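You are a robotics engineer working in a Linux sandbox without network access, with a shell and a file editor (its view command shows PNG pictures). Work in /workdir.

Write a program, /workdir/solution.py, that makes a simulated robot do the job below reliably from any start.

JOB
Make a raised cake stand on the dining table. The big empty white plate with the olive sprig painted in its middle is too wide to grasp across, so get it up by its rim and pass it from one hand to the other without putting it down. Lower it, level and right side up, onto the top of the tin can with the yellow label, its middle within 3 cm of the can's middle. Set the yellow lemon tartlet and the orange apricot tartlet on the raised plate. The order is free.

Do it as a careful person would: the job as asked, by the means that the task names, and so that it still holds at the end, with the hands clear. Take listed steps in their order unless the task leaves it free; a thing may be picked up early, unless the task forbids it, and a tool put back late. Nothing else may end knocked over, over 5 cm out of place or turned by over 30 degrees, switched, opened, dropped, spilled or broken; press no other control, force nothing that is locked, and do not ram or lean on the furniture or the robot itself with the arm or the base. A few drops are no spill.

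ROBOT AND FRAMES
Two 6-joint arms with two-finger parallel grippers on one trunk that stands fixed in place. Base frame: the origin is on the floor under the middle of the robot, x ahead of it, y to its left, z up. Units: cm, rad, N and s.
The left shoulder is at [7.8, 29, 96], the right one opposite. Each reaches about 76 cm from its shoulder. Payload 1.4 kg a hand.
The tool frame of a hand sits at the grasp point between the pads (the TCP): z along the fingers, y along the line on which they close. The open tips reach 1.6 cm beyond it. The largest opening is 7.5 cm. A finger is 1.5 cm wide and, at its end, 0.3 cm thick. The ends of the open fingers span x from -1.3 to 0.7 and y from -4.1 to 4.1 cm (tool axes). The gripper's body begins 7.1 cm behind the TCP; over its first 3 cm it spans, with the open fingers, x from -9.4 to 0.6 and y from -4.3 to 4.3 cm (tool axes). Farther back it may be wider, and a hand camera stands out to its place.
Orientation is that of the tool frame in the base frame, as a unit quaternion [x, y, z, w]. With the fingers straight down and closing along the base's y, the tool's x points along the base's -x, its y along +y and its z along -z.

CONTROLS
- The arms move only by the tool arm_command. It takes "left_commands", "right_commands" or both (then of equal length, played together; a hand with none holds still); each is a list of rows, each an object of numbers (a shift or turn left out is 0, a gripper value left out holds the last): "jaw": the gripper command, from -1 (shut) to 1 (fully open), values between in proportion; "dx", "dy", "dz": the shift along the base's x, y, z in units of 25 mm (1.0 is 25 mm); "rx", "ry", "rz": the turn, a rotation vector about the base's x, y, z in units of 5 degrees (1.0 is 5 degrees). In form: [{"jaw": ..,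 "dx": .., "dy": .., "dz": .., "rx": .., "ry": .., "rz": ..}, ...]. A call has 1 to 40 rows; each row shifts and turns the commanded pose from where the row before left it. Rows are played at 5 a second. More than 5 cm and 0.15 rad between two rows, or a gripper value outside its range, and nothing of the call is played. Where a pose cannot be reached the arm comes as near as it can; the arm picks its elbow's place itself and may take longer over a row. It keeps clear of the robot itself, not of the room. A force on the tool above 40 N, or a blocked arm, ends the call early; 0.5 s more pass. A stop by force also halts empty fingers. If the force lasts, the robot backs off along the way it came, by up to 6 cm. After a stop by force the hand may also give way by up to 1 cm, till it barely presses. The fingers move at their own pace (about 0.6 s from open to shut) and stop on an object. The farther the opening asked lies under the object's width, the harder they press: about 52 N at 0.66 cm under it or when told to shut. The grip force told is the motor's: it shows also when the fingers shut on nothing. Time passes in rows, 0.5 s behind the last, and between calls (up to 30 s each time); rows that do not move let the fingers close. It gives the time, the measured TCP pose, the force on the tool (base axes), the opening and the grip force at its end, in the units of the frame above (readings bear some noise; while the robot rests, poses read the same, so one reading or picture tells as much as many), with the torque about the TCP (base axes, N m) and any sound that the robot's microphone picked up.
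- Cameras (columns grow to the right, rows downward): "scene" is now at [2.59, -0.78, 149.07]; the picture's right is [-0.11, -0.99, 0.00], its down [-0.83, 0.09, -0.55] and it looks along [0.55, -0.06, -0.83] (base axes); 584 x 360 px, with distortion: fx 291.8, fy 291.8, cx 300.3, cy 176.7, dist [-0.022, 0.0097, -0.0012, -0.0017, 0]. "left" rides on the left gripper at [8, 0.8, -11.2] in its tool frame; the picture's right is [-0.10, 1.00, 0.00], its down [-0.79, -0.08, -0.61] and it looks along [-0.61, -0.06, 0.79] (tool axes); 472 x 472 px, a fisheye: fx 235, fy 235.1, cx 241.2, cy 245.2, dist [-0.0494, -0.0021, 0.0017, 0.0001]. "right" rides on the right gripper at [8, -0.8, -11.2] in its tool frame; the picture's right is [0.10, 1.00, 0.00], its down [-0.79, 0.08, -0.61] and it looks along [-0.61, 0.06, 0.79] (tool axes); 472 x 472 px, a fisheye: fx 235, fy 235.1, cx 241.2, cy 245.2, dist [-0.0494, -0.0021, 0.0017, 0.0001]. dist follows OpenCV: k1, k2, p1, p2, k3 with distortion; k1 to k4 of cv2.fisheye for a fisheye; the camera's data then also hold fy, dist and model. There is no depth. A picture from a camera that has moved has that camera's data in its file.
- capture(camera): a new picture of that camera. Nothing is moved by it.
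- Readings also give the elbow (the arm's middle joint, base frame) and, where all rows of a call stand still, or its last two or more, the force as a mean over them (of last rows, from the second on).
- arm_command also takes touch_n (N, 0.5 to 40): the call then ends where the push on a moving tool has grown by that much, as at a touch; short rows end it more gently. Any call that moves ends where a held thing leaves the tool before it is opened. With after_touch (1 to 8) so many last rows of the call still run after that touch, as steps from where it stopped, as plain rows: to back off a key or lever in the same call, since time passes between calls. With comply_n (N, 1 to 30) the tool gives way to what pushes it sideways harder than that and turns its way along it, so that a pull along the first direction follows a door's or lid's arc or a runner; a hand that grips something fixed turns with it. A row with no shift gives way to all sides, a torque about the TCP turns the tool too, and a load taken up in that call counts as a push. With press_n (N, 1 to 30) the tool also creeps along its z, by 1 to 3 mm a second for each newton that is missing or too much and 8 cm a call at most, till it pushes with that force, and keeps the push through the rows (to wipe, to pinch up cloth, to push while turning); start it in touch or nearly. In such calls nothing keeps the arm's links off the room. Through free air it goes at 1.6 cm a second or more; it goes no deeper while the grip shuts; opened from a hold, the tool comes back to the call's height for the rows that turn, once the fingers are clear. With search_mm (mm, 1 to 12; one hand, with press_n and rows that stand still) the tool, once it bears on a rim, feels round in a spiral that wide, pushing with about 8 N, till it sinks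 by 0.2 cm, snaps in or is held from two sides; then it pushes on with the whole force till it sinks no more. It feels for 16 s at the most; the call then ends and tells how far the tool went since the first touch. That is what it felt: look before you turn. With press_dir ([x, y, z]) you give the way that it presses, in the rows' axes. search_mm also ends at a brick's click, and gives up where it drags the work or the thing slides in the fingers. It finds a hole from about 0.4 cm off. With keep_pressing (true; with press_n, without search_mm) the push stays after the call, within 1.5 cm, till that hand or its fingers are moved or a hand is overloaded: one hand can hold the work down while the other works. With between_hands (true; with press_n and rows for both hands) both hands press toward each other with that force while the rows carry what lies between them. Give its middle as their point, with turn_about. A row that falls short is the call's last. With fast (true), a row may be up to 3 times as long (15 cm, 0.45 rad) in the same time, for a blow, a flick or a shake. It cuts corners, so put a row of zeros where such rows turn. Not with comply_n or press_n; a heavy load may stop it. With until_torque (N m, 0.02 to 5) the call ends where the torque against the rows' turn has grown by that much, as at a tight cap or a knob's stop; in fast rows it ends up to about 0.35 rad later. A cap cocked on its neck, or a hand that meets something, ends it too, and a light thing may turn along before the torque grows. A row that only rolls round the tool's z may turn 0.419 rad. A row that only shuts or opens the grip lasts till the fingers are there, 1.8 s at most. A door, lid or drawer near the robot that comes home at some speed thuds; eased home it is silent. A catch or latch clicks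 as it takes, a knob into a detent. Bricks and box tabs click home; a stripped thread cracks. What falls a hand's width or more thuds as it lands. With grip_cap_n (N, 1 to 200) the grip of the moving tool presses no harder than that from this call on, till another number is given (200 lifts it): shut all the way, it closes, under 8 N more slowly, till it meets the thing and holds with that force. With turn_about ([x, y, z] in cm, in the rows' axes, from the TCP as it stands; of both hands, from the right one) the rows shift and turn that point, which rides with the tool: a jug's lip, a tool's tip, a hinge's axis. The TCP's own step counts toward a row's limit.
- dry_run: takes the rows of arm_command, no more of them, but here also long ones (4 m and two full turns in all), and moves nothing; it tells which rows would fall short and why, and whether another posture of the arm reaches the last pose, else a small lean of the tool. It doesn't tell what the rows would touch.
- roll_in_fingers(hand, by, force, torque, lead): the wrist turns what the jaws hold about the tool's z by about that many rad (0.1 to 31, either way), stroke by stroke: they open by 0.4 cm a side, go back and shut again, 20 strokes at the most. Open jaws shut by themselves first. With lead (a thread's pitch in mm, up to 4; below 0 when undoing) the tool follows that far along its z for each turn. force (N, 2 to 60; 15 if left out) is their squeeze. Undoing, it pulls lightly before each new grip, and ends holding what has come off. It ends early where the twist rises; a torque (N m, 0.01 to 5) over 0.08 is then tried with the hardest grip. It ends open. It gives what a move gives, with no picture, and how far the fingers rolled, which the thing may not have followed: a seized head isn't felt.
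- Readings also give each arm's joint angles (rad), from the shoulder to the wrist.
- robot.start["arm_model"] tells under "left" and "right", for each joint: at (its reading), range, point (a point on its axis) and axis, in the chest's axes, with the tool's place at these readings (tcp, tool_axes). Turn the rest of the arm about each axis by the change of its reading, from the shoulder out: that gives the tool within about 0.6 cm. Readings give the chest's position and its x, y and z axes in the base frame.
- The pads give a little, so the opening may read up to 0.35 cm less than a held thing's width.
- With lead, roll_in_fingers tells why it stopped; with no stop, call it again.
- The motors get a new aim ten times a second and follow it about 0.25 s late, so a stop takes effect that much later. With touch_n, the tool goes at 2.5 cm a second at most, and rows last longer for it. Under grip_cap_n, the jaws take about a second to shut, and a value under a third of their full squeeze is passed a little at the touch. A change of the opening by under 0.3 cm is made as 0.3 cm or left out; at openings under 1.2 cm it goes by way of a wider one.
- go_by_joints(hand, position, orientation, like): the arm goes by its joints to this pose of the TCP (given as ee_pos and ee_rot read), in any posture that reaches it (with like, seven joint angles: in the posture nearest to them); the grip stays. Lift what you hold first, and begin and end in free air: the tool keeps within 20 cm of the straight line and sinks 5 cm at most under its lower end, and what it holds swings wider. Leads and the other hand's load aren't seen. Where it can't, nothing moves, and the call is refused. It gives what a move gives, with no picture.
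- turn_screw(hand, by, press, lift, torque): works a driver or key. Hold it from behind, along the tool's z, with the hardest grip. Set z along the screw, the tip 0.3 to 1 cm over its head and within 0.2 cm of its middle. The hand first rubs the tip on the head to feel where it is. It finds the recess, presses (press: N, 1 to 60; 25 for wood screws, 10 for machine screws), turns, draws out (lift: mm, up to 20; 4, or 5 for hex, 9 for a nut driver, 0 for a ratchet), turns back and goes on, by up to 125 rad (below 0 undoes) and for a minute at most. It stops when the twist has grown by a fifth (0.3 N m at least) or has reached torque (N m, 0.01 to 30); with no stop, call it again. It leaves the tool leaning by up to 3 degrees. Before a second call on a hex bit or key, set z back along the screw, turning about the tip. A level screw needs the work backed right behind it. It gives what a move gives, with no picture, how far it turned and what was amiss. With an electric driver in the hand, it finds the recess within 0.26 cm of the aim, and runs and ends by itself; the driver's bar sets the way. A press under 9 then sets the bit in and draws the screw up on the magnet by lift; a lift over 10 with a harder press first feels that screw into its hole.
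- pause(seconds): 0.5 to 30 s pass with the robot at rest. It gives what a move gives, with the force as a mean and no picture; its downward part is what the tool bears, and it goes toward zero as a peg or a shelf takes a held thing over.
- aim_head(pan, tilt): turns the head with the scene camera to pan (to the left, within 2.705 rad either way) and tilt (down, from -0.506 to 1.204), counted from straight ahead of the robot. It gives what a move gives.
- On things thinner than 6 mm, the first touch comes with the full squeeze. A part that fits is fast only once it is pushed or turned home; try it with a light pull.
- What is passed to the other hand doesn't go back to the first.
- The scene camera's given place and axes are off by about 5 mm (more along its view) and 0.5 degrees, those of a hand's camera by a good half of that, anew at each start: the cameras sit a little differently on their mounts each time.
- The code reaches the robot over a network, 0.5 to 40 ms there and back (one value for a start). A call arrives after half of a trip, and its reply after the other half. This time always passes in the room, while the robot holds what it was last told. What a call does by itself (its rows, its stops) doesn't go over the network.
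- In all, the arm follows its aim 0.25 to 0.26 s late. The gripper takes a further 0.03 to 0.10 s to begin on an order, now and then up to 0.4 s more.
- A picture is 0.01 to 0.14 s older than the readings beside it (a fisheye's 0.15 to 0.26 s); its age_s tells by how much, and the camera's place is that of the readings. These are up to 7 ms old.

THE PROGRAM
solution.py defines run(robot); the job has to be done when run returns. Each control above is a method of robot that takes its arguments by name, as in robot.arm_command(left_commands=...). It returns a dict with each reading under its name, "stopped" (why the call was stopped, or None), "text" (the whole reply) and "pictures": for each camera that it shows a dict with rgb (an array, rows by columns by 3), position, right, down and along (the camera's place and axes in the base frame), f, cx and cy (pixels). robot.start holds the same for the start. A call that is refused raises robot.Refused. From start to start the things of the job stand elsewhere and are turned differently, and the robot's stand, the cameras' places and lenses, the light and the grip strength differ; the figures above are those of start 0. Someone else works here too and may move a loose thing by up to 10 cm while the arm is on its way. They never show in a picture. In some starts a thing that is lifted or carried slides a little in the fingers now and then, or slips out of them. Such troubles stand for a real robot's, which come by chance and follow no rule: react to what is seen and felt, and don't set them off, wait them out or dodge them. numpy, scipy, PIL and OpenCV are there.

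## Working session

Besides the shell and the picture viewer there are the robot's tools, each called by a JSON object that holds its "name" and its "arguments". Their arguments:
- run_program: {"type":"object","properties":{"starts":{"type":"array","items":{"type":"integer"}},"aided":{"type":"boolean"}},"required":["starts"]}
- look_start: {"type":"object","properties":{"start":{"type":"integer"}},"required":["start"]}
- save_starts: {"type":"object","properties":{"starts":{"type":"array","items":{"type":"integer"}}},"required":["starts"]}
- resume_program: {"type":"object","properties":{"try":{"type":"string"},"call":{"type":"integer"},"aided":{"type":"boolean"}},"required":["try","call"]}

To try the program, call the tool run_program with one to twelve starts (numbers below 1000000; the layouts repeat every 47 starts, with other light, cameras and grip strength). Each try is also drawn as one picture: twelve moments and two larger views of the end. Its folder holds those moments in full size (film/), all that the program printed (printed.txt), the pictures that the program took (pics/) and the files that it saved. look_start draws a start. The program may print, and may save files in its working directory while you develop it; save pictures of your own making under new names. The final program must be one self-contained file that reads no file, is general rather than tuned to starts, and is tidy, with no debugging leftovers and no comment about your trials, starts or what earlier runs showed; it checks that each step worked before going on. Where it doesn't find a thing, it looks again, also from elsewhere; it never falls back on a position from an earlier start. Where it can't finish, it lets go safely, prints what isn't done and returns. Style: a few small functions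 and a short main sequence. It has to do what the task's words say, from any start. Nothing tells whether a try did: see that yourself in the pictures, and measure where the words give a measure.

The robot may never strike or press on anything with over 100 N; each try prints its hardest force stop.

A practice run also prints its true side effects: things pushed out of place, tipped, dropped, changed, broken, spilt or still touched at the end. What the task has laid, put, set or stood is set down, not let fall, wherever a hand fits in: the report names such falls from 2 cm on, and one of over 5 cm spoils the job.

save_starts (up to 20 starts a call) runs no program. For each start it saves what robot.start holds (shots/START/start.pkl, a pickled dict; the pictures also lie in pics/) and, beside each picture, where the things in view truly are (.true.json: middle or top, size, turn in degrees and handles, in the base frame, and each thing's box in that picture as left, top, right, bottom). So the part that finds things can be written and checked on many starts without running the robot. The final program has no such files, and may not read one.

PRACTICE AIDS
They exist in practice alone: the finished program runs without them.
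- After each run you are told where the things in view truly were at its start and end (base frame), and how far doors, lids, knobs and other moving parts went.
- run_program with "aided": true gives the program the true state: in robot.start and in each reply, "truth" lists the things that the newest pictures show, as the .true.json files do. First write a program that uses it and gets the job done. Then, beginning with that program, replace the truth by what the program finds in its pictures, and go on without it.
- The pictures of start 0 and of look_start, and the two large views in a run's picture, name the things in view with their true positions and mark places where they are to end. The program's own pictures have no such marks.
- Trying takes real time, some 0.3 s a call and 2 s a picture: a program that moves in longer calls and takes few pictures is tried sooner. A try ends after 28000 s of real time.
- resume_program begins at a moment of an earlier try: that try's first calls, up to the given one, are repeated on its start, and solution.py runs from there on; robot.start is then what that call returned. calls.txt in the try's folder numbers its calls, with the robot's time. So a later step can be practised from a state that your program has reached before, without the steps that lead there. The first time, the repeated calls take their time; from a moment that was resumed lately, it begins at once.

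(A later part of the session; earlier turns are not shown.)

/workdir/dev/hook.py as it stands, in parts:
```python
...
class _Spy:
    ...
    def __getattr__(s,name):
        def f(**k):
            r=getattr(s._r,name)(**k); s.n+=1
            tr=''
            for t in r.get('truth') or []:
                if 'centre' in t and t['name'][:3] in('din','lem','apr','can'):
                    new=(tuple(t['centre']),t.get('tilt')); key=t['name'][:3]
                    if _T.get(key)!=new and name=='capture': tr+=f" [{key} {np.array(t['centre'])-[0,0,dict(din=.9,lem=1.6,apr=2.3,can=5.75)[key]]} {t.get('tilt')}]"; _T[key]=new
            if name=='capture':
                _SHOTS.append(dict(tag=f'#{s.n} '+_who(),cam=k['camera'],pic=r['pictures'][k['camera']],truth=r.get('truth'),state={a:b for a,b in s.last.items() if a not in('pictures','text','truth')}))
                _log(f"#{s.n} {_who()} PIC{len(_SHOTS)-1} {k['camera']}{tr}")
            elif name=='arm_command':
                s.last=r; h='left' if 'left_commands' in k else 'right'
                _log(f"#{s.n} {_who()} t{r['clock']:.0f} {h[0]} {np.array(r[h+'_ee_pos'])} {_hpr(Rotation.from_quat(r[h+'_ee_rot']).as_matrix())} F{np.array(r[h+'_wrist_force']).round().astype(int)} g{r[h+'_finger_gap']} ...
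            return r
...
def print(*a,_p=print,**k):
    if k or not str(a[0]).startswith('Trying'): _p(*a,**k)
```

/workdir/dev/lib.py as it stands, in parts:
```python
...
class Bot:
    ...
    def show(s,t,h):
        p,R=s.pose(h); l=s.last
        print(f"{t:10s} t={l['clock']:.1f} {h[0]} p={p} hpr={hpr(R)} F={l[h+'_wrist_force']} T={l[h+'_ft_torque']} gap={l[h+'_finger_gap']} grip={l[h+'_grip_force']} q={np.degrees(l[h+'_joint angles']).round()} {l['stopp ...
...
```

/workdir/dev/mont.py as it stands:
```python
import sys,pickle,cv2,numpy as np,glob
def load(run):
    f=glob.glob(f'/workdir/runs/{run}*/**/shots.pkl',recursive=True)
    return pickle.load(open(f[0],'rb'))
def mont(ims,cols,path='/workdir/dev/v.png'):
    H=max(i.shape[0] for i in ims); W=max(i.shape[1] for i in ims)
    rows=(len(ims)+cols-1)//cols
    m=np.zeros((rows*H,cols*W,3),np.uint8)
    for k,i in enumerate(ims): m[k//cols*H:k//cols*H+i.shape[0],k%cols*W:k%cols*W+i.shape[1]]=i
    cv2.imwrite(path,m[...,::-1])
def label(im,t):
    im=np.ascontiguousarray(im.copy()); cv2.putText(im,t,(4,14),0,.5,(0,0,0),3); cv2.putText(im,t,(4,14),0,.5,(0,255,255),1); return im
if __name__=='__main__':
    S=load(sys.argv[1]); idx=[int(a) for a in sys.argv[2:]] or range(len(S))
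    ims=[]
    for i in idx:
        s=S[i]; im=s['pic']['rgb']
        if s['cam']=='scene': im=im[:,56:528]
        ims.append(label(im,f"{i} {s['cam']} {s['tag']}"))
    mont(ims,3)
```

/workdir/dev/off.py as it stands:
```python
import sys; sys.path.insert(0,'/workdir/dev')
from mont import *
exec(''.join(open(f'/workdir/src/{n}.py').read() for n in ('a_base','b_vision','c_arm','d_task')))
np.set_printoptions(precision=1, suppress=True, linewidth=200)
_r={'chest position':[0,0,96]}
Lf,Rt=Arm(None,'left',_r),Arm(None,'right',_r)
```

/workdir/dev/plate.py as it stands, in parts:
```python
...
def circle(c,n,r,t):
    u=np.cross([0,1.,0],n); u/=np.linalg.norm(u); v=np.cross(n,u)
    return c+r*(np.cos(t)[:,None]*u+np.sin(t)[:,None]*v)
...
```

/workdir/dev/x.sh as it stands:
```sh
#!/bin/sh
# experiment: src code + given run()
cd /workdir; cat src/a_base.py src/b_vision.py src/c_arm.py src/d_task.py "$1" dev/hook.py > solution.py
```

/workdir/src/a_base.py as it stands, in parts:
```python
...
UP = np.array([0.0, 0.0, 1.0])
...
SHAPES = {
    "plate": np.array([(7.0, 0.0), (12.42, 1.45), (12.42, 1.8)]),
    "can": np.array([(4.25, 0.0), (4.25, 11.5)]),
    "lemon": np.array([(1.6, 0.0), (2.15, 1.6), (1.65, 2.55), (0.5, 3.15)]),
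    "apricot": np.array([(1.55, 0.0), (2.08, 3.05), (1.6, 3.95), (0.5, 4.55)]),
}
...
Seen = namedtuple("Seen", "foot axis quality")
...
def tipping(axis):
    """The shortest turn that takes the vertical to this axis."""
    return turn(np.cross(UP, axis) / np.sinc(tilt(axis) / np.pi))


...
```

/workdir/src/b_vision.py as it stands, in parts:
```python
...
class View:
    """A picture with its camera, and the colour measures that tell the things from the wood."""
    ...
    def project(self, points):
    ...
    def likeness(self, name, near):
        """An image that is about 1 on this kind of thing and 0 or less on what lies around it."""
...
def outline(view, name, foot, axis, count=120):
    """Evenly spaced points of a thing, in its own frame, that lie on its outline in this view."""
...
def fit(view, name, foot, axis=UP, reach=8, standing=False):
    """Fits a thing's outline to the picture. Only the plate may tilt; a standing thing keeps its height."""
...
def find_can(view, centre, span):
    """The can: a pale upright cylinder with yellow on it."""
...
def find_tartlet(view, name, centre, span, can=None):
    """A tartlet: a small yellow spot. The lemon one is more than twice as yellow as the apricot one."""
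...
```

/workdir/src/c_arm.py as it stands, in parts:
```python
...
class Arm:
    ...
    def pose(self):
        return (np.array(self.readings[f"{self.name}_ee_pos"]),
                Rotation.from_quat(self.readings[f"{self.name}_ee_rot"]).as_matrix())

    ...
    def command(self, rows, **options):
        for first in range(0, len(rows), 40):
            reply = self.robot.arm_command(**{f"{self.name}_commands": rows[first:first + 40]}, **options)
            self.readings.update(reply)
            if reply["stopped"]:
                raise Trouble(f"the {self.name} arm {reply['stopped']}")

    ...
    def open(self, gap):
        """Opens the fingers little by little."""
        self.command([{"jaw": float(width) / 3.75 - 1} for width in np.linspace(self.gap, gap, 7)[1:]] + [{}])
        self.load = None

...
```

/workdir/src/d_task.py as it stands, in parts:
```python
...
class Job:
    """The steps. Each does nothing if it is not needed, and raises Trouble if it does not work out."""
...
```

View /workdir/dev/v.png

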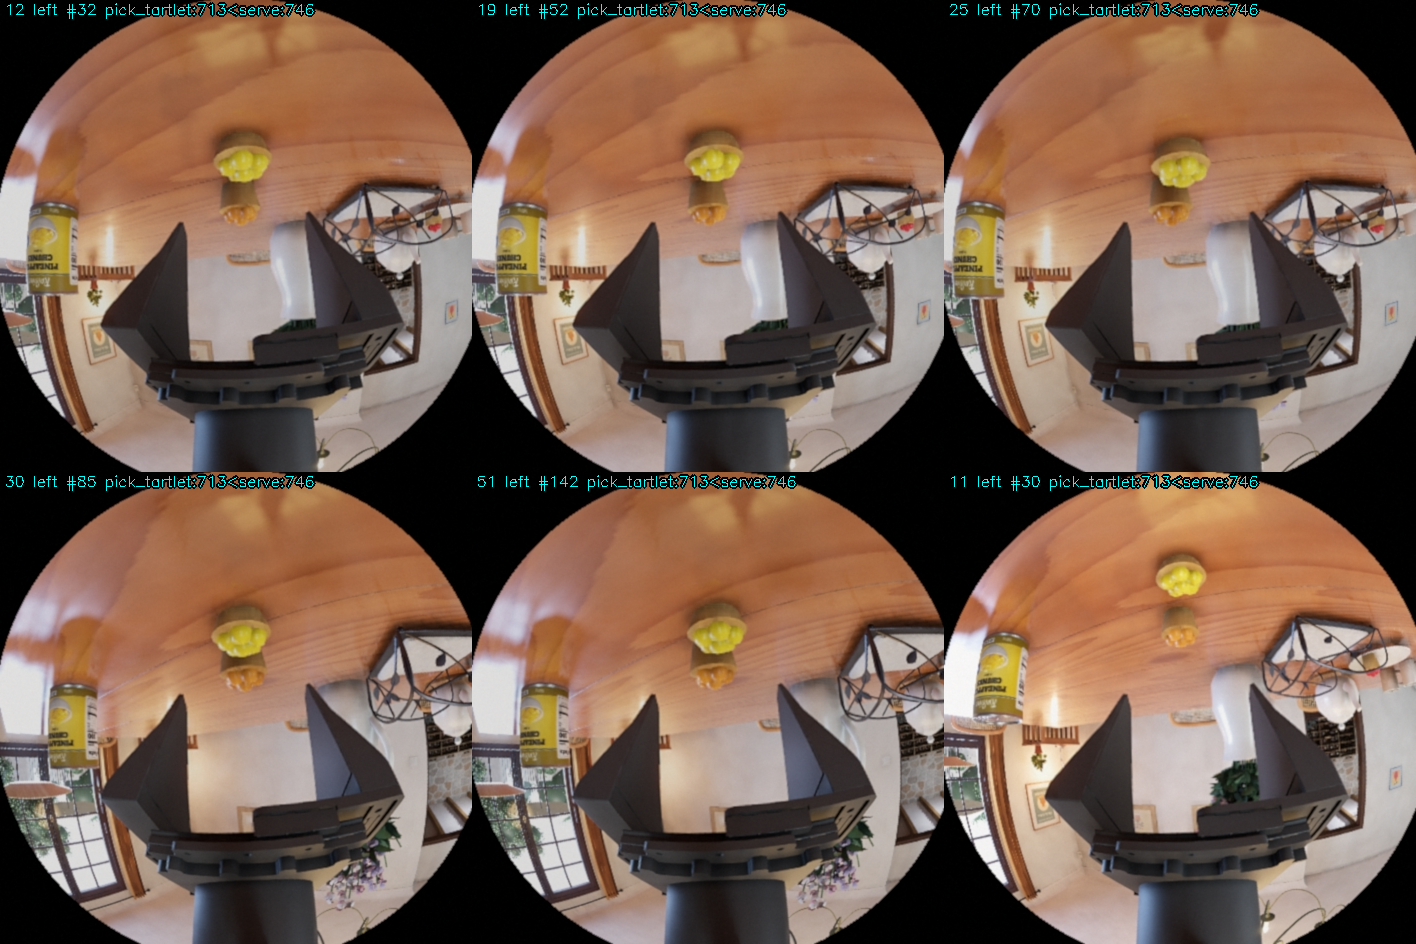

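```bash
cd /workdir/dev && cat > t12.py <<'E'
from off import *
KEY={'lemon':'lem','apricot':'apr','can':'can','plate':'din'}
def feet(truth): return {t['name'][:3]:np.array(t['centre'])-[0,0,t['size'][2]/2] for t in truth or [] if 'size' in t}
sizes=set()
for f in sorted(glob.glob(f'/workdir/runs/009*/shots.pkl')):
    S=pickle.load(open(f,'rb')); out={'lemon':[],'apricot':[],'can':[]}
    for i,s in enumerate(S):
        if s['cam']!='left': continue
        T=feet(s['truth']); v=View(s['pic']); sizes|={(t['name'],tuple(t['size'])) for t in s['truth'] if 'size' in t}
        for name in out:
            if KEY[name] in T:
                r0=np.linalg.norm(T[KEY[name]]+2*UP-v.place)
                if r0>(26 if name!='can' else 32): continue
                e=find_tartlet(v,name,T[KEY[name]],4) if name!='can' else find_can(v,T['can'],4)
                if e and e.quality>.5: out[name].append(f'{r0:.0f}{np.linalg.norm(e.foot+2*UP-v.place)-r0:+.1f}')
    print(f.split('/')[-2][4:],*[f"{k[0]} "+' '.join(v) for k,v in out.items()],sep=' | ')
print(sizes)
E
python3 t12.py
```

```text
start1 | l 22-1.9 18-1.6 | a 22-2.0 18-1.5 | c 
start10 | l 22-0.1 18-0.1 | a 20+0.2 | c 
start12 | l 22-1.7 18-1.3 | a 20-0.7 16-0.4 | c 
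start19 | l 22-0.2 18-0.7 | a 19-1.2 | c 
start2 | l 22-1.1 17-0.7 | a 21-0.6 17-0.3 | c 
start27 | l 22+0.0 18-0.1 | a  | c 29-0.3 26+0.5
start28 | l 22-1.2 18-0.6 | a 19-0.9 | c 
start29 | l 20-0.5 | a 22-1.6 18-0.9 | c 
start3 | l 22-1.6 18-1.3 20-1.3 17-0.4 | a 24-1.6 20-1.2 17-0.9 | c 
start31 | l 22+0.2 18-0.7 | a 22-1.2 18-1.4 | c 
start43 | l 22-1.3 17-1.2 | a 22-0.1 18-0.9 | c 
start6 | l 22-0.7 18-0.1 26-0.9 22+0.5 | a 24+4.1 21-0.1 22-0.2 17+0.1 | c 
{('flower jug', (17.9, 13.3, 20.1)), ('lemon tartlet', (4.6, 4.6, 3.2)), ('dinner plate', (25.0, 23.8, 1.8)), ('apricot tartlet', (4.6, 4.6, 4.6)), ('can of fruit', (8.5, 8.5, 11.5)), ('flower bunch', (32.1, 22.9, 49.7)), ('wire napkin holder', (18.6, 18.6, 9.2))}
```

```bash
cd /workdir/dev && cat > t13.py <<'E'
from off import *
import off
KEY={'lemon':'lem','apricot':'apr','can':'can','plate':'din'}
def feet(truth): return {t['name'][:3]:np.array(t['centre'])-[0,0,t['size'][2]/2] for t in truth or [] if 'size' in t}
D={'lemon':[],'apricot':[]}
for f in sorted(glob.glob(f'/workdir/runs/009*/shots.pkl')+glob.glob(f'/workdir/runs/016*/shots.pkl')):
    S=pickle.load(open(f,'rb')); got=set()
    for i,s in enumerate(S):
        if s['cam']!='left' or 'place' in s['tag']: continue
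        T=feet(s['truth']); v=None
        for name in D:
            if KEY[name] in T and name not in got and T[KEY[name]][2]<77:
                r0=np.linalg.norm(T[KEY[name]]+2*UP-s['pic']['position'])
                if 15<r0<19.5:
                    v=View(s['pic']); e=find_tartlet(v,name,T[KEY[name]],4)
                    if e and e.quality>.5: D[name].append((v,e,T[KEY[name]],r0,f)); got.add(name)
def ev(name,shape):
    SHAPES[name]=np.array(shape); er=[];q=[]
    for v,e,t,r0,f in D[name]:
        g=fit(v,name,e.foot,reach=8); er.append(np.linalg.norm(g.foot+2*UP-v.place)-r0); q.append(g.quality)
    print(name,shape,len(er),'mean %.2f sd %.2f q %.2f'%(np.mean(er),np.std(er),np.mean(q)))
for sh in ([(1.6,0),(2.15,1.6),(1.65,2.55),(.5,3.15)],[(1.7,0),(2.28,1.6),(1.75,2.55),(.55,3.2)],[(1.7,0),(2.28,1.7),(1.75,2.7),(.55,3.3)],[(1.75,0),(2.28,1.5),(1.7,2.6),(.6,3.2)],[(1.6,0),(2.3,1.6),(1.7,2.7),(.7,3.2)]): ev('lemon',sh)
for sh in ([(1.55,0),(2.08,3.05),(1.6,3.95),(.5,4.55)],[(1.62,0),(2.2,3.05),(1.7,3.95),(.55,4.6)],[(1.6,0),(2.16,3.15),(1.66,4.1),(.5,4.7)],[(1.7,0),(2.2,3.1),(1.6,4.1),(.6,4.6)]): ev('apricot',sh)
E
python3 t13.py
```

```text
lemon [(1.6, 0), (2.15, 1.6), (1.65, 2.55), (0.5, 3.15)] 18 mean -0.82 sd 0.51 q 0.83
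lemon [(1.7, 0), (2.28, 1.6), (1.75, 2.55), (0.55, 3.2)] 18 mean 0.00 sd 0.51 q 0.84
lemon [(1.7, 0), (2.28, 1.7), (1.75, 2.7), (0.55, 3.3)] 18 mean 0.25 sd 0.54 q 0.83
lemon [(1.75, 0), (2.28, 1.5), (1.7, 2.6), (0.6, 3.2)] 18 mean 0.07 sd 0.54 q 0.84
lemon [(1.6, 0), (2.3, 1.6), (1.7, 2.7), (0.7, 3.2)] 18 mean 0.05 sd 0.53 q 0.83
apricot [(1.55, 0), (2.08, 3.05), (1.6, 3.95), (0.5, 4.55)] 17 mean -0.70 sd 0.52 q 0.66
apricot [(1.62, 0), (2.2, 3.05), (1.7, 3.95), (0.55, 4.6)] 17 mean -0.26 sd 0.47 q 0.71
apricot [(1.6, 0), (2.16, 3.15), (1.66, 4.1), (0.5, 4.7)] 17 mean -0.07 sd 0.51 q 0.66
apricot [(1.7, 0), (2.2, 3.1), (1.6, 4.1), (0.6, 4.6)] 17 mean 0.07 sd 0.49 q 0.69
```

```bash
cd /workdir && sed -n '/take_rim/,$p' runs/016_start5/log.txt | cut -c1-170 | sed 's/:[0-9]*//g' | head -75
```

```text
#116 take_rim<hand_over t176 l [ 43.3  17.9 105.1] [-62  12 -91] F[1 1 1] g5.44 0N 
#117 take_rim<hand_over PIC47 left
      fit plate [52.5 -0.3 93.4] ax[1.1 0.3] q0.80
#118 take_rim<hand_over t177 l [ 45.1  13.8 101.9] [-64  12 -91] F[-1  2  1] g5.44 0N 
#119 take_rim<hand_over t179 l [ 45.3  13.9 101.3] [-64  12 -92] F[-1  1  2] g5.44 0N 
#120 take_rim<hand_over PIC48 left
      fit plate [52.7 -0.3 93.5] ax[0.7 0.4] q0.59
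#121 take_rim<hand_over t180 l [45.6 14.  99.7] [-63  12 -90] F[0 0 2] g5.44 0N 
#122 take_rim<hand_over PIC49 left
      fit plate [52.7 -0.3 93.4] ax[0.9 0.5] q0.59
#123 take_rim<hand_over t182 l [45.8 13.8 95.6] [-63  12 -91] F[0 1 2] g5.44 0N 
#124 take_rim<hand_over t183 l [45.8 13.6 95.5] [-63  12 -91] F[1 0 1] g5.44 0N 
#125 take_rim<hand_over t186 l [48.   8.4 94.2] [-64  12 -92] F[-3  1  2] g5.44 0N 
#126 take_rim<hand_over t187 l [48.3  8.3 94.4] [-63  12 -91] F[-3  0  1] g5.44 0N 
#127 pinch<take_rim t189 l [48.4  8.4 94. ] [-63  12 -90] F[-3  1  0] g0.34 54N 
#128 hand_over PIC50 scene [din [52.5  0.2 93. ] 1] [lem [53.5  4.9 93.8] 1] [apr [51.  -4.4 93.9] 1]
      fit plate [52.2 -0.1 93.1] ax[1.4 0.5] q0.86
#129 hand_over t191 l [48.6  8.2 94.3] [-63  11 -89] F[-5  1 -3] g0.34 54N 
#130 hand_over PIC51 scene [din [52.6  0.  93.2] 1] [lem [53.7  4.7 94.1] 1] [apr [51.1 -4.5 94.2] 1]
      fit plate [52.4 -0.3 93.3] ax[0.7 0.8] q0.86
#131 withdraw<hand_over t193 r [47.7 -9.2 94.2] [55 14 91] F[2 0 0] g1.13 0N 
#132 withdraw<hand_over t196 r [ 43.4 -15.2  97.8] [55 13 91] F[ 3  0 -1] g1.13 0N 
#133 withdraw<hand_over t197 r [ 42.1 -16.5 102.8] [55 14 92] F[ 1  2 -2] g1.13 0N 
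#134 withdraw<hand_over t202 r [ 22.1 -49.  102.4] [-25  80   4] F[-1  1 -2] g1.13 0N 
#135 carry<set_on_can PIC52 scene [din [52.4 -0.2 93.2] 4] [lem [53.5  4.5 93.9] 4] [apr [51.  -4.7 94.3] 4]
      fit plate [52.  -0.6 93.4] ax[3.7 1.4] q0.91
#136 carry<set_on_can t205 l [51.1 13.7 92.6] [-51  15 -89] F[ 4 -1 -9] g0.34 54N 
#137 carry<set_on_can PIC53 scene [din [56.7  6.2 90.8] 3] [lem [56.8 11.  91.9] 3] [apr [56.2  1.4 91.5] 3]
      fit plate [56.3  5.9 91. ] ax[ 2.7 -2.5] q0.92
#138 carry<set_on_can t206 l [51.  13.8 94.3] [-49  11 -87] F[ 4  0 -8] g0.34 54N 
#139 carry<set_on_can PIC54 scene [din [56.8  6.6 93.1] 1] [lem [56.7 11.3 94.1] 1] [apr [56.3  1.8 94. ] 1]
      fit plate [56.6  6.2 93.2] ax[-0.9 -0.9] q0.92
#140 can_is_below<set_on_can PIC55 left
      fit can [57.5  6.  77.2] ax[-2.8 -1.1] q0.75
#141 carry<set_down PIC56 scene
      fit plate [56.6  6.2 93.2] ax[-0.9 -0.9] q0.92
#142 carry<set_down t208 l [50.8 13.9 92.5] [-50  10 -88] F[ 0  0 -3] g0.34 54N 
#143 carry<set_down PIC57 scene [din [56.5  6.5 91.5] 1] [lem [56.4 11.3 92.4] 1] [apr [55.8  1.8 92.5] 1]
      fit plate [56.2  6.2 91.6] ax[-0.9  0.1] q0.92
#144 carry<set_down t209 l [50.7 13.9 91.1] [-51  11 -89] F[-3  0 -4] g0.34 54N 
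#145 carry<set_down PIC58 scene [din [56.3  6.5 90.1] 1] [lem [56.3 11.4 90.9] 1] [apr [55.7  1.8 91.1] 1]
      fit plate [56.   6.2 90.1] ax[0.2 0.7] q0.91
#146 set_down<set_on_can t211 l [50.6 13.8 89.4] [-51  11 -89] F[-5  1  0] g0.34 54N 
#147 set_down<set_on_can t214 l [50.6 13.9 89. ] [-51  12 -88] F[3 0 0] g0.34 53N 
#148 withdraw<set_down t216 l [50.6 13.9 89.7] [-51  11 -88] F[ 2 -1 -4] g5.02 0N 
#149 withdraw<set_down t219 l [46.  20.  91.5] [-51  10 -87] F[ 4  0 -3] g5.02 0N 
#150 withdraw<set_down t221 l [ 43.5  22.7 103. ] [-51  10 -88] F[-1 -1 -2] g5.02 0N 
#151 withdraw<set_down t226 l [ 22.1  49.  102.2] [22 80 -7] F[ 0 -1 -2] g5.02 0N 
#152 shortcomings PIC59 scene [din [56.3  6.6 88. ] 0] [lem [56.3 11.3 88.9] 0] [apr [55.7  1.8 88.9] 0]
      fit plate [55.8  6.2 88.3] ax[ 0.4 -0.2] q1.00
      on plate ['lemon', 'apricot'] [0.46, 0.21, 0.02]
      on plate ['lemon', 'apricot'] [0.46, 0.21, 0.02]
```

```bash
cd /workdir && python3 - <<'E'
import re
s=open('dev/hook.py').read()
s=s.replace("""+(' SOUND '+r['text'][r['text'].find('sound'):][:80] if 'sound' in r['text'] else ''))""",
""" +''.join(' NOTE '+l[:260] for l in r['text'].split('\\n') if l.strip() and not l.startswith(('clock','left_','right_','chest','head pan','stopped in')) and 'joints allow' not in l))""")
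open('dev/hook.py','w').write(s)
E
cat > dev/x3.py <<'E'

def run(robot):
    job=Job(robot); arm=job.right
    arm.open(5); print(arm.readings['text']); arm.open(5); print(arm.gap)
E
dev/x.sh dev/x3.py
```

```text
(no output)
```

{"name": "resume_program", "arguments": {"try": "016_start5", "call": 130, "aided": true}}

```text
start 5: the program ran to its end; ended at 195 s after 2 calls; force stops 0; side effects: dinner plate is still touched; picture: runs/021_start5/film.png
truly, at the start (base frame, cm): dinner plate middle [54.3, -29.2, 77.4], turned 113.0 degrees; can of fruit middle [56.7, 6.5, 82.2], turned -158.0 degrees; lemon tartlet middle [48.4, 24.1, 78.1], turned -100.0 degrees; apricot tartlet middle [56.5, 24.8, 78.8], turned 5.0 degrees
truly, at the end (base frame, cm): dinner plate middle [52.6, 0.0, 94.0], turned 127.0 degrees; can of fruit middle [56.7, 6.5, 82.2], turned -158.0 degrees; lemon tartlet middle [53.7, 4.7, 95.4], turned -157.0 degrees; apricot tartlet middle [51.1, -4.5, 96.4], turned -19.0 degrees
clock: 193.0
left_ee_pos: [48.52, 8.22, 94.29]
left_ee_rot: [-0.183, 0.754, -0.615, 0.141]
left_wrist_force: [-4.5, 1.0, -3.2]
left_mean force: [-4.45, 1.33, -3.47]
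left_ft_torque: [0.46, 0.06, -0.07]
left_finger_gap: 0.34
left_grip_force: 54.7
left_joint angles: [0.133, 0.536, 0.0, 2.101, -0.714, 0.627, 1.293]
left_elbow: [21.29, 27.9, 118.68]
right_ee_pos: [47.68, -9.19, 94.19]
right_ee_rot: [0.246, 0.747, 0.591, 0.18]
right_wrist_force: [1.3, -0.2, 0.4]
right_mean force: [1.73, -0.43, 0.07]
right_ft_torque: [-0.01, 0.06, 0.02]
right_finger_gap: 1.13
right_grip_force: 0.1
right_joint angles: [0.14, 0.438, 0.0, 2.25, -0.777, 0.785, 1.346]
right_elbow: [19.11, -28.18, 119.9]
right hand out of reach, approached as far as the arm can: row 1 (row 1: the arm can't take that pose from this posture; short by 0.0 cm and 0.087 rad)
right joints allow a turn about the tool's z of: [0.698, -3.316]
chest position: [-0.01, -0.0, 96.01]
chest axes: [[1.0, 0.0, -0.0001], [0.0, 1.0, 0.0], [0.0001, 0.0, 1.0]]
head pan, tilt: [0.0, 0.951]
5.02
```

```bash
cd /workdir && cat > dev/x3.py <<'E'

def run(robot):
    job=Job(robot); arm=job.right
    for row in ({},{'rx':1},{'rx':-1},{'ry':1},{'ry':-1},{'rz':1},{'rz':-1},{'dz':1},{'dx':-1,'dy':-1},{'jaw':-.7}):
        print(row,robot.dry_run(right_commands=[row])['text'][:260])
    print('L',robot.dry_run(left_commands=[{}])['text'][:260])
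    arm.command([{}]*3); print([k for k in arm.readings if 'reach' in k], arm.pose[0])
E
dev/x.sh dev/x3.py; sed -n 124,131p runs/016_start5/calls.txt
```

```text
124 183.1 s arm_command
125 185.7 s arm_command
126 186.8 s arm_command
127 188.7 s arm_command
128 188.7 s capture
129 191.3 s arm_command
130 191.3 s capture
131 193.0 s arm_command
```

{"name": "resume_program", "arguments": {"try": "016_start5", "call": 130, "aided": true}}

```text
start 5: the program ran to its end; ended at 192 s after 12 calls; force stops 0; side effects: dinner plate is still touched; picture: runs/022_start5/film.png
truly, at the start (base frame, cm): dinner plate middle [54.3, -29.2, 77.4], turned 113.0 degrees; can of fruit middle [56.7, 6.5, 82.2], turned -158.0 degrees; lemon tartlet middle [48.4, 24.1, 78.1], turned -100.0 degrees; apricot tartlet middle [56.5, 24.8, 78.8], turned 5.0 degrees
truly, at the end (base frame, cm): dinner plate middle [52.6, 0.0, 94.1], turned 127.0 degrees; can of fruit middle [56.7, 6.5, 82.2], turned -158.0 degrees; lemon tartlet middle [53.7, 4.7, 95.7], turned -157.0 degrees; apricot tartlet middle [51.1, -4.5, 96.5], turned -19.0 degrees
{} every row is in reach
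{'rx': 1} every row is in reach
{'rx': -1} every row is in reach
{'ry': 1} every row is in reach
{'ry': -1} every row is in reach
{'rz': 1} every row is in reach
{'rz': -1} every row is in reach
{'dz': 1} every row is in reach
{'dx': -1, 'dy': -1} every row is in reach
{'jaw': -0.7} every row is in reach
L every row is in reach
[] [47.6 -9.2 94.2]
```

```bash
cd /workdir && for s in 1 2 5 6 7 8; do echo == $s; grep -A1 -E "(place_tartlet|take_rim).*PIC[0-9]+ left" runs/016_start$s/log.txt | grep -v '^--' | paste - - | sed -E 's/<[a-z_]*:[0-9]*//; s/ \[(din|lem|apr|can) \[[^]]*\] [0-9]*\]//g; s/ +/ /g' | cut -c1-110; done; grep -B3 -A3 TROUBLE runs/016_start5/log.txt | cut -c1-150
```

```text
== 1
#67 place_tartlet:734 PIC24 left	 fit plate [52.9 1.3 93.5] ax[-0.5 -0.4] q0.86
#70 place_tartlet:734 PIC25 left	 fit plate [53. 1.5 93.5] ax[-0.5 -0.7] q0.78
#103 place_tartlet:734 PIC38 left	 fit plate [53. 1.3 93.4] ax[ 0.1 -0.5] q0.66
#106 place_tartlet:734 PIC39 left	 fit plate [53.1 1.5 93.4] ax[ 0.2 -0.6] q0.62
#117 take_rim:619 PIC43 left	 fit plate [51.5 0.3 93.8] ax[0.2 5.2] q0.45
#119 take_rim:619 PIC44 left	 fit plate [52.3 1.3 93. ] ax[-1. -0.7] q0.60
#122 take_rim:621 PIC45 left	 fit plate [52.4 1.1 93.1] ax[-1.2 -0.5] q0.62
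== 2
#48 place_tartlet:734 PIC18 left	 fit plate [52.1 -1.7 93.9] ax[-1.9 2.1] q0.87
#50 place_tartlet:734 PIC19 left	 fit plate [51.8 -1.7 93.8] ax[-2. 2.] q0.76
#88 place_tartlet:734 PIC34 left	 fit plate [51.8 -1.8 95. ] ax[-2.8 3.1] q0.88
#91 place_tartlet:734 PIC35 left	 fit plate [51.6 -1.8 94.8] ax[-3.3 3. ] q0.50
#100 take_rim:619 PIC38 left	 fit plate [51.6 -0.5 94.6] ax[-2.6 0.4] q0.76
#103 take_rim:619 PIC39 left	 fit plate [51.4 -0.6 94.9] ax[-2.7 0.8] q0.66
#105 take_rim:621 PIC40 left	 fit plate [51.3 -1. 94.8] ax[-2.3 1.6] q0.53
== 5
#45 place_tartlet:734 PIC17 left	 fit plate [52.2 -0.1 92.6] ax[ 1.2 -0.7] q0.88
#48 place_tartlet:734 PIC18 left	 fit plate [52.2 -0.2 92.6] ax[ 1.1 -0.9] q0.76
#95 place_tartlet:734 PIC38 left	 fit plate [52.2 -0.3 93.2] ax[0.4 0.1] q0.42
#98 place_tartlet:734 PIC39 left	 fit plate [52.5 -0.5 93.1] ax[ 1. -0.5] q0.28
#104 place_tartlet:734 PIC42 left	 fit plate [52.1 -0.3 93.2] ax[-0.1 -0.1] q0.53
#107 place_tartlet:734 PIC43 left	 fit plate [52.2 -0.2 93.2] ax[-0.4 0.3] q0.42
#117 take_rim:619 PIC47 left	 fit plate [52.5 -0.3 93.4] ax[1.1 0.3] q0.80
#120 take_rim:619 PIC48 left	 fit plate [52.7 -0.3 93.5] ax[0.7 0.4] q0.59
#122 take_rim:621 PIC49 left	 fit plate [52.7 -0.3 93.4] ax[0.9 0.5] q0.59
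== 6
#43 place_tartlet:734 PIC17 left	 fit plate [52. -0.6 94. ] ax[-0.5 0.9] q0.82
#46 place_tartlet:734 PIC18 left	 fit plate [51.9 -0.4 94. ] ax[-0.5 1. ] q0.83
#80 place_tartlet:734 PIC31 left	 fit plate [52.1 -0.9 93.7] ax[0.3 1.6] q0.88
#82 place_tartlet:734 PIC32 left	 fit plate [52.1 -0.8 93.7] ax[0.3 1.7] q0.70
#93 take_rim:619 PIC36 left	 fit plate [51.3 0.5 94.8] ax[-3.7 -0.3] q0.53
#95 take_rim:619 PIC37 left	 fit plate [51.2 0.2 94.5] ax[-3.8 -0.1] q0.61
#97 take_rim:621 PIC38 left	 fit plate [51.1 0.3 94.5] ax[-3.7 0. ] q0.53
== 7
#47 place_tartlet:734 PIC18 left	 fit plate [53. -0.4 93.4] ax[-1.1 -1.9] q0.88
#50 place_tartlet:734 PIC19 left	 fit plate [52.8 -0.6 93.3] ax[-1.2 -1.9] q0.75
#85 place_tartlet:734 PIC33 left	 fit plate [52.9 -0.2 93.7] ax[-1.1 -1.2] q0.86
#88 place_tartlet:734 PIC34 left	 fit plate [52.9 -0.2 93.7] ax[-1.4 -1.4] q0.60
#96 take_rim:619 PIC37 left	 fit plate [53.3 -0.4 92.6] ax[-0.4 -1.6] q0.83
#99 take_rim:619 PIC38 left	 fit plate [53.5 -0.9 92.9] ax[-0.9 -1.2] q0.63
#102 take_rim:621 PIC39 left	 fit plate [53.4 -0.8 93. ] ax[-0.9 -1.2] q0.55
== 8
#99 place_tartlet:734 PIC35 left	 fit plate [51.9 1.6 93.3] ax[2.2 0.1] q0.95
#102 place_tartlet:734 PIC36 left	 fit plate [52.1 1.7 93.3] ax[ 2.3 -0.1] q0.93
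#158 place_tartlet:734 PIC57 left	 fit plate [52.5 0.7 93.6] ax[1.6 1.3] q0.93
#161 place_tartlet:734 PIC58 left	 fit plate [52.8 0.9 93.7] ax[1.5 1.1] q0.85
#196 place_tartlet:734 PIC72 left	 fit plate [52.3 1.2 93.6] ax[1.3 1.3] q0.66
#198 place_tartlet:734 PIC73 left	 fit plate [52.4 1.3 93.7] ax[1.3 1.2] q0.65
#207 take_rim:619 PIC76 left	 fit plate [52.2 0.6 93.1] ax[2.6 1.4] q0.86
#210 take_rim:619 PIC77 left	 fit plate [52.6 0.7 93.1] ax[2.4 1.5] q0.73
#212 take_rim:621 PIC78 left	 fit plate [52.7 0.8 93.1] ax[2.3 1.4] q0.63
#66 pick_tartlet:712<serve:746 t98 l [54.2 24.6 84.7] [-6 46  0] F[0 1 2] g7.49 0N 
#67 pick_tartlet:713<serve:746 PIC26 left [apr [54.3 20.  76.5] 0]
      fit apricot [53.9 19.7 76.3] ax[0. 0.] q0.78
!!!! TROUBLE the apricot tartlet is not where it was
#68 withdraw:756<clear_hands:768 t100 l [54.2 24.6 84.7] [-6 46  0] F[0 0 2] g7.49 0N 
#69 withdraw:760<clear_hands:768 t104 l [ 48.5  25.1 101.9] [-6 47  0] F[ 0  1 -3] g7.49 0N 
#70 withdraw:762<clear_hands:768 t108 l [ 21.9  49.  102.7] [31 80  1] F[3 0 1] g7.49 0N 
--
#97 place_tartlet:733<serve:747 t146 l [54.7 -2.  99.6] [-33  46   0] F[-4  3 -1] g3.73 5N 
#98 place_tartlet:734<serve:747 PIC39 left [apr [55.  -2.1 96.6] 1]
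      fit plate [52.5 -0.5 93.1] ax[ 1.  -0.5] q0.28
!!!! TROUBLE the plate is not where the left hand expects it
#99 place_tartlet:729<serve:747 t150 l [ 40.1  17.9 102.7] [-33  47   0] F[ 4 -2  2] g3.73 5N 
#100 carry:579<place_tartlet:730 PIC40 scene [lem [53.2  5.1 94.1] 1] [apr [40.2 17.6 99.8] 1]
      fit plate [52.   0.1 93.3] ax[0.2 0.2] q0.95
```

```bash
cd /workdir/dev && cat > show.py <<'E'
from off import *
# usage: show.py RUN:idx ... [-l]  draws the logged fits (refitted with current code if -r)
ims=[]
for a in sys.argv[1:]:
    if a[0]=='-': continue
    run,idx=a.split(':'); S=pickle.load(open(glob.glob(f'/workdir/runs/{run}*/shots.pkl')[0],'rb'))
    for i in map(int,idx.split(',')):
        s=S[i]; v=View(s['pic']); im=s['pic']['rgb'].copy(); t=''
        for name,seen,args,k in s.get('fits',[])[-1:]:
            e=fit(v,name,*args,**k) if '-r' in sys.argv else Seen(*seen)
            if '-l' in sys.argv: im=np.repeat((np.clip(v.likeness(name,e.foot),0,1)*255).astype(np.uint8)[...,None],3,2).copy()
            for p in v.project(outline(v,name,e.foot,e.axis,60)@tipping(e.axis).T+e.foot): cv2.circle(im,tuple(map(int,np.round(p))),1,(255,0,0),-1)
            t=f'q{e.quality:.2f}'
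        if s['cam']=='scene': im=im[:,56:528]
        ims.append(label(im,f"{run} {i} {t}"))
mont(ims,3)
E
python3 show.py 016_start5:38,39 016_start1:43 && cp v.png v1.png && python3 show.py 016_start5:38,39 016_start1:43 -l && python3 -c "
import cv2,numpy as np; cv2.imwrite('v.png',np.vstack([cv2.imread('v1.png'),cv2.imread('v.png')]))"
```

```text
(no output)
```

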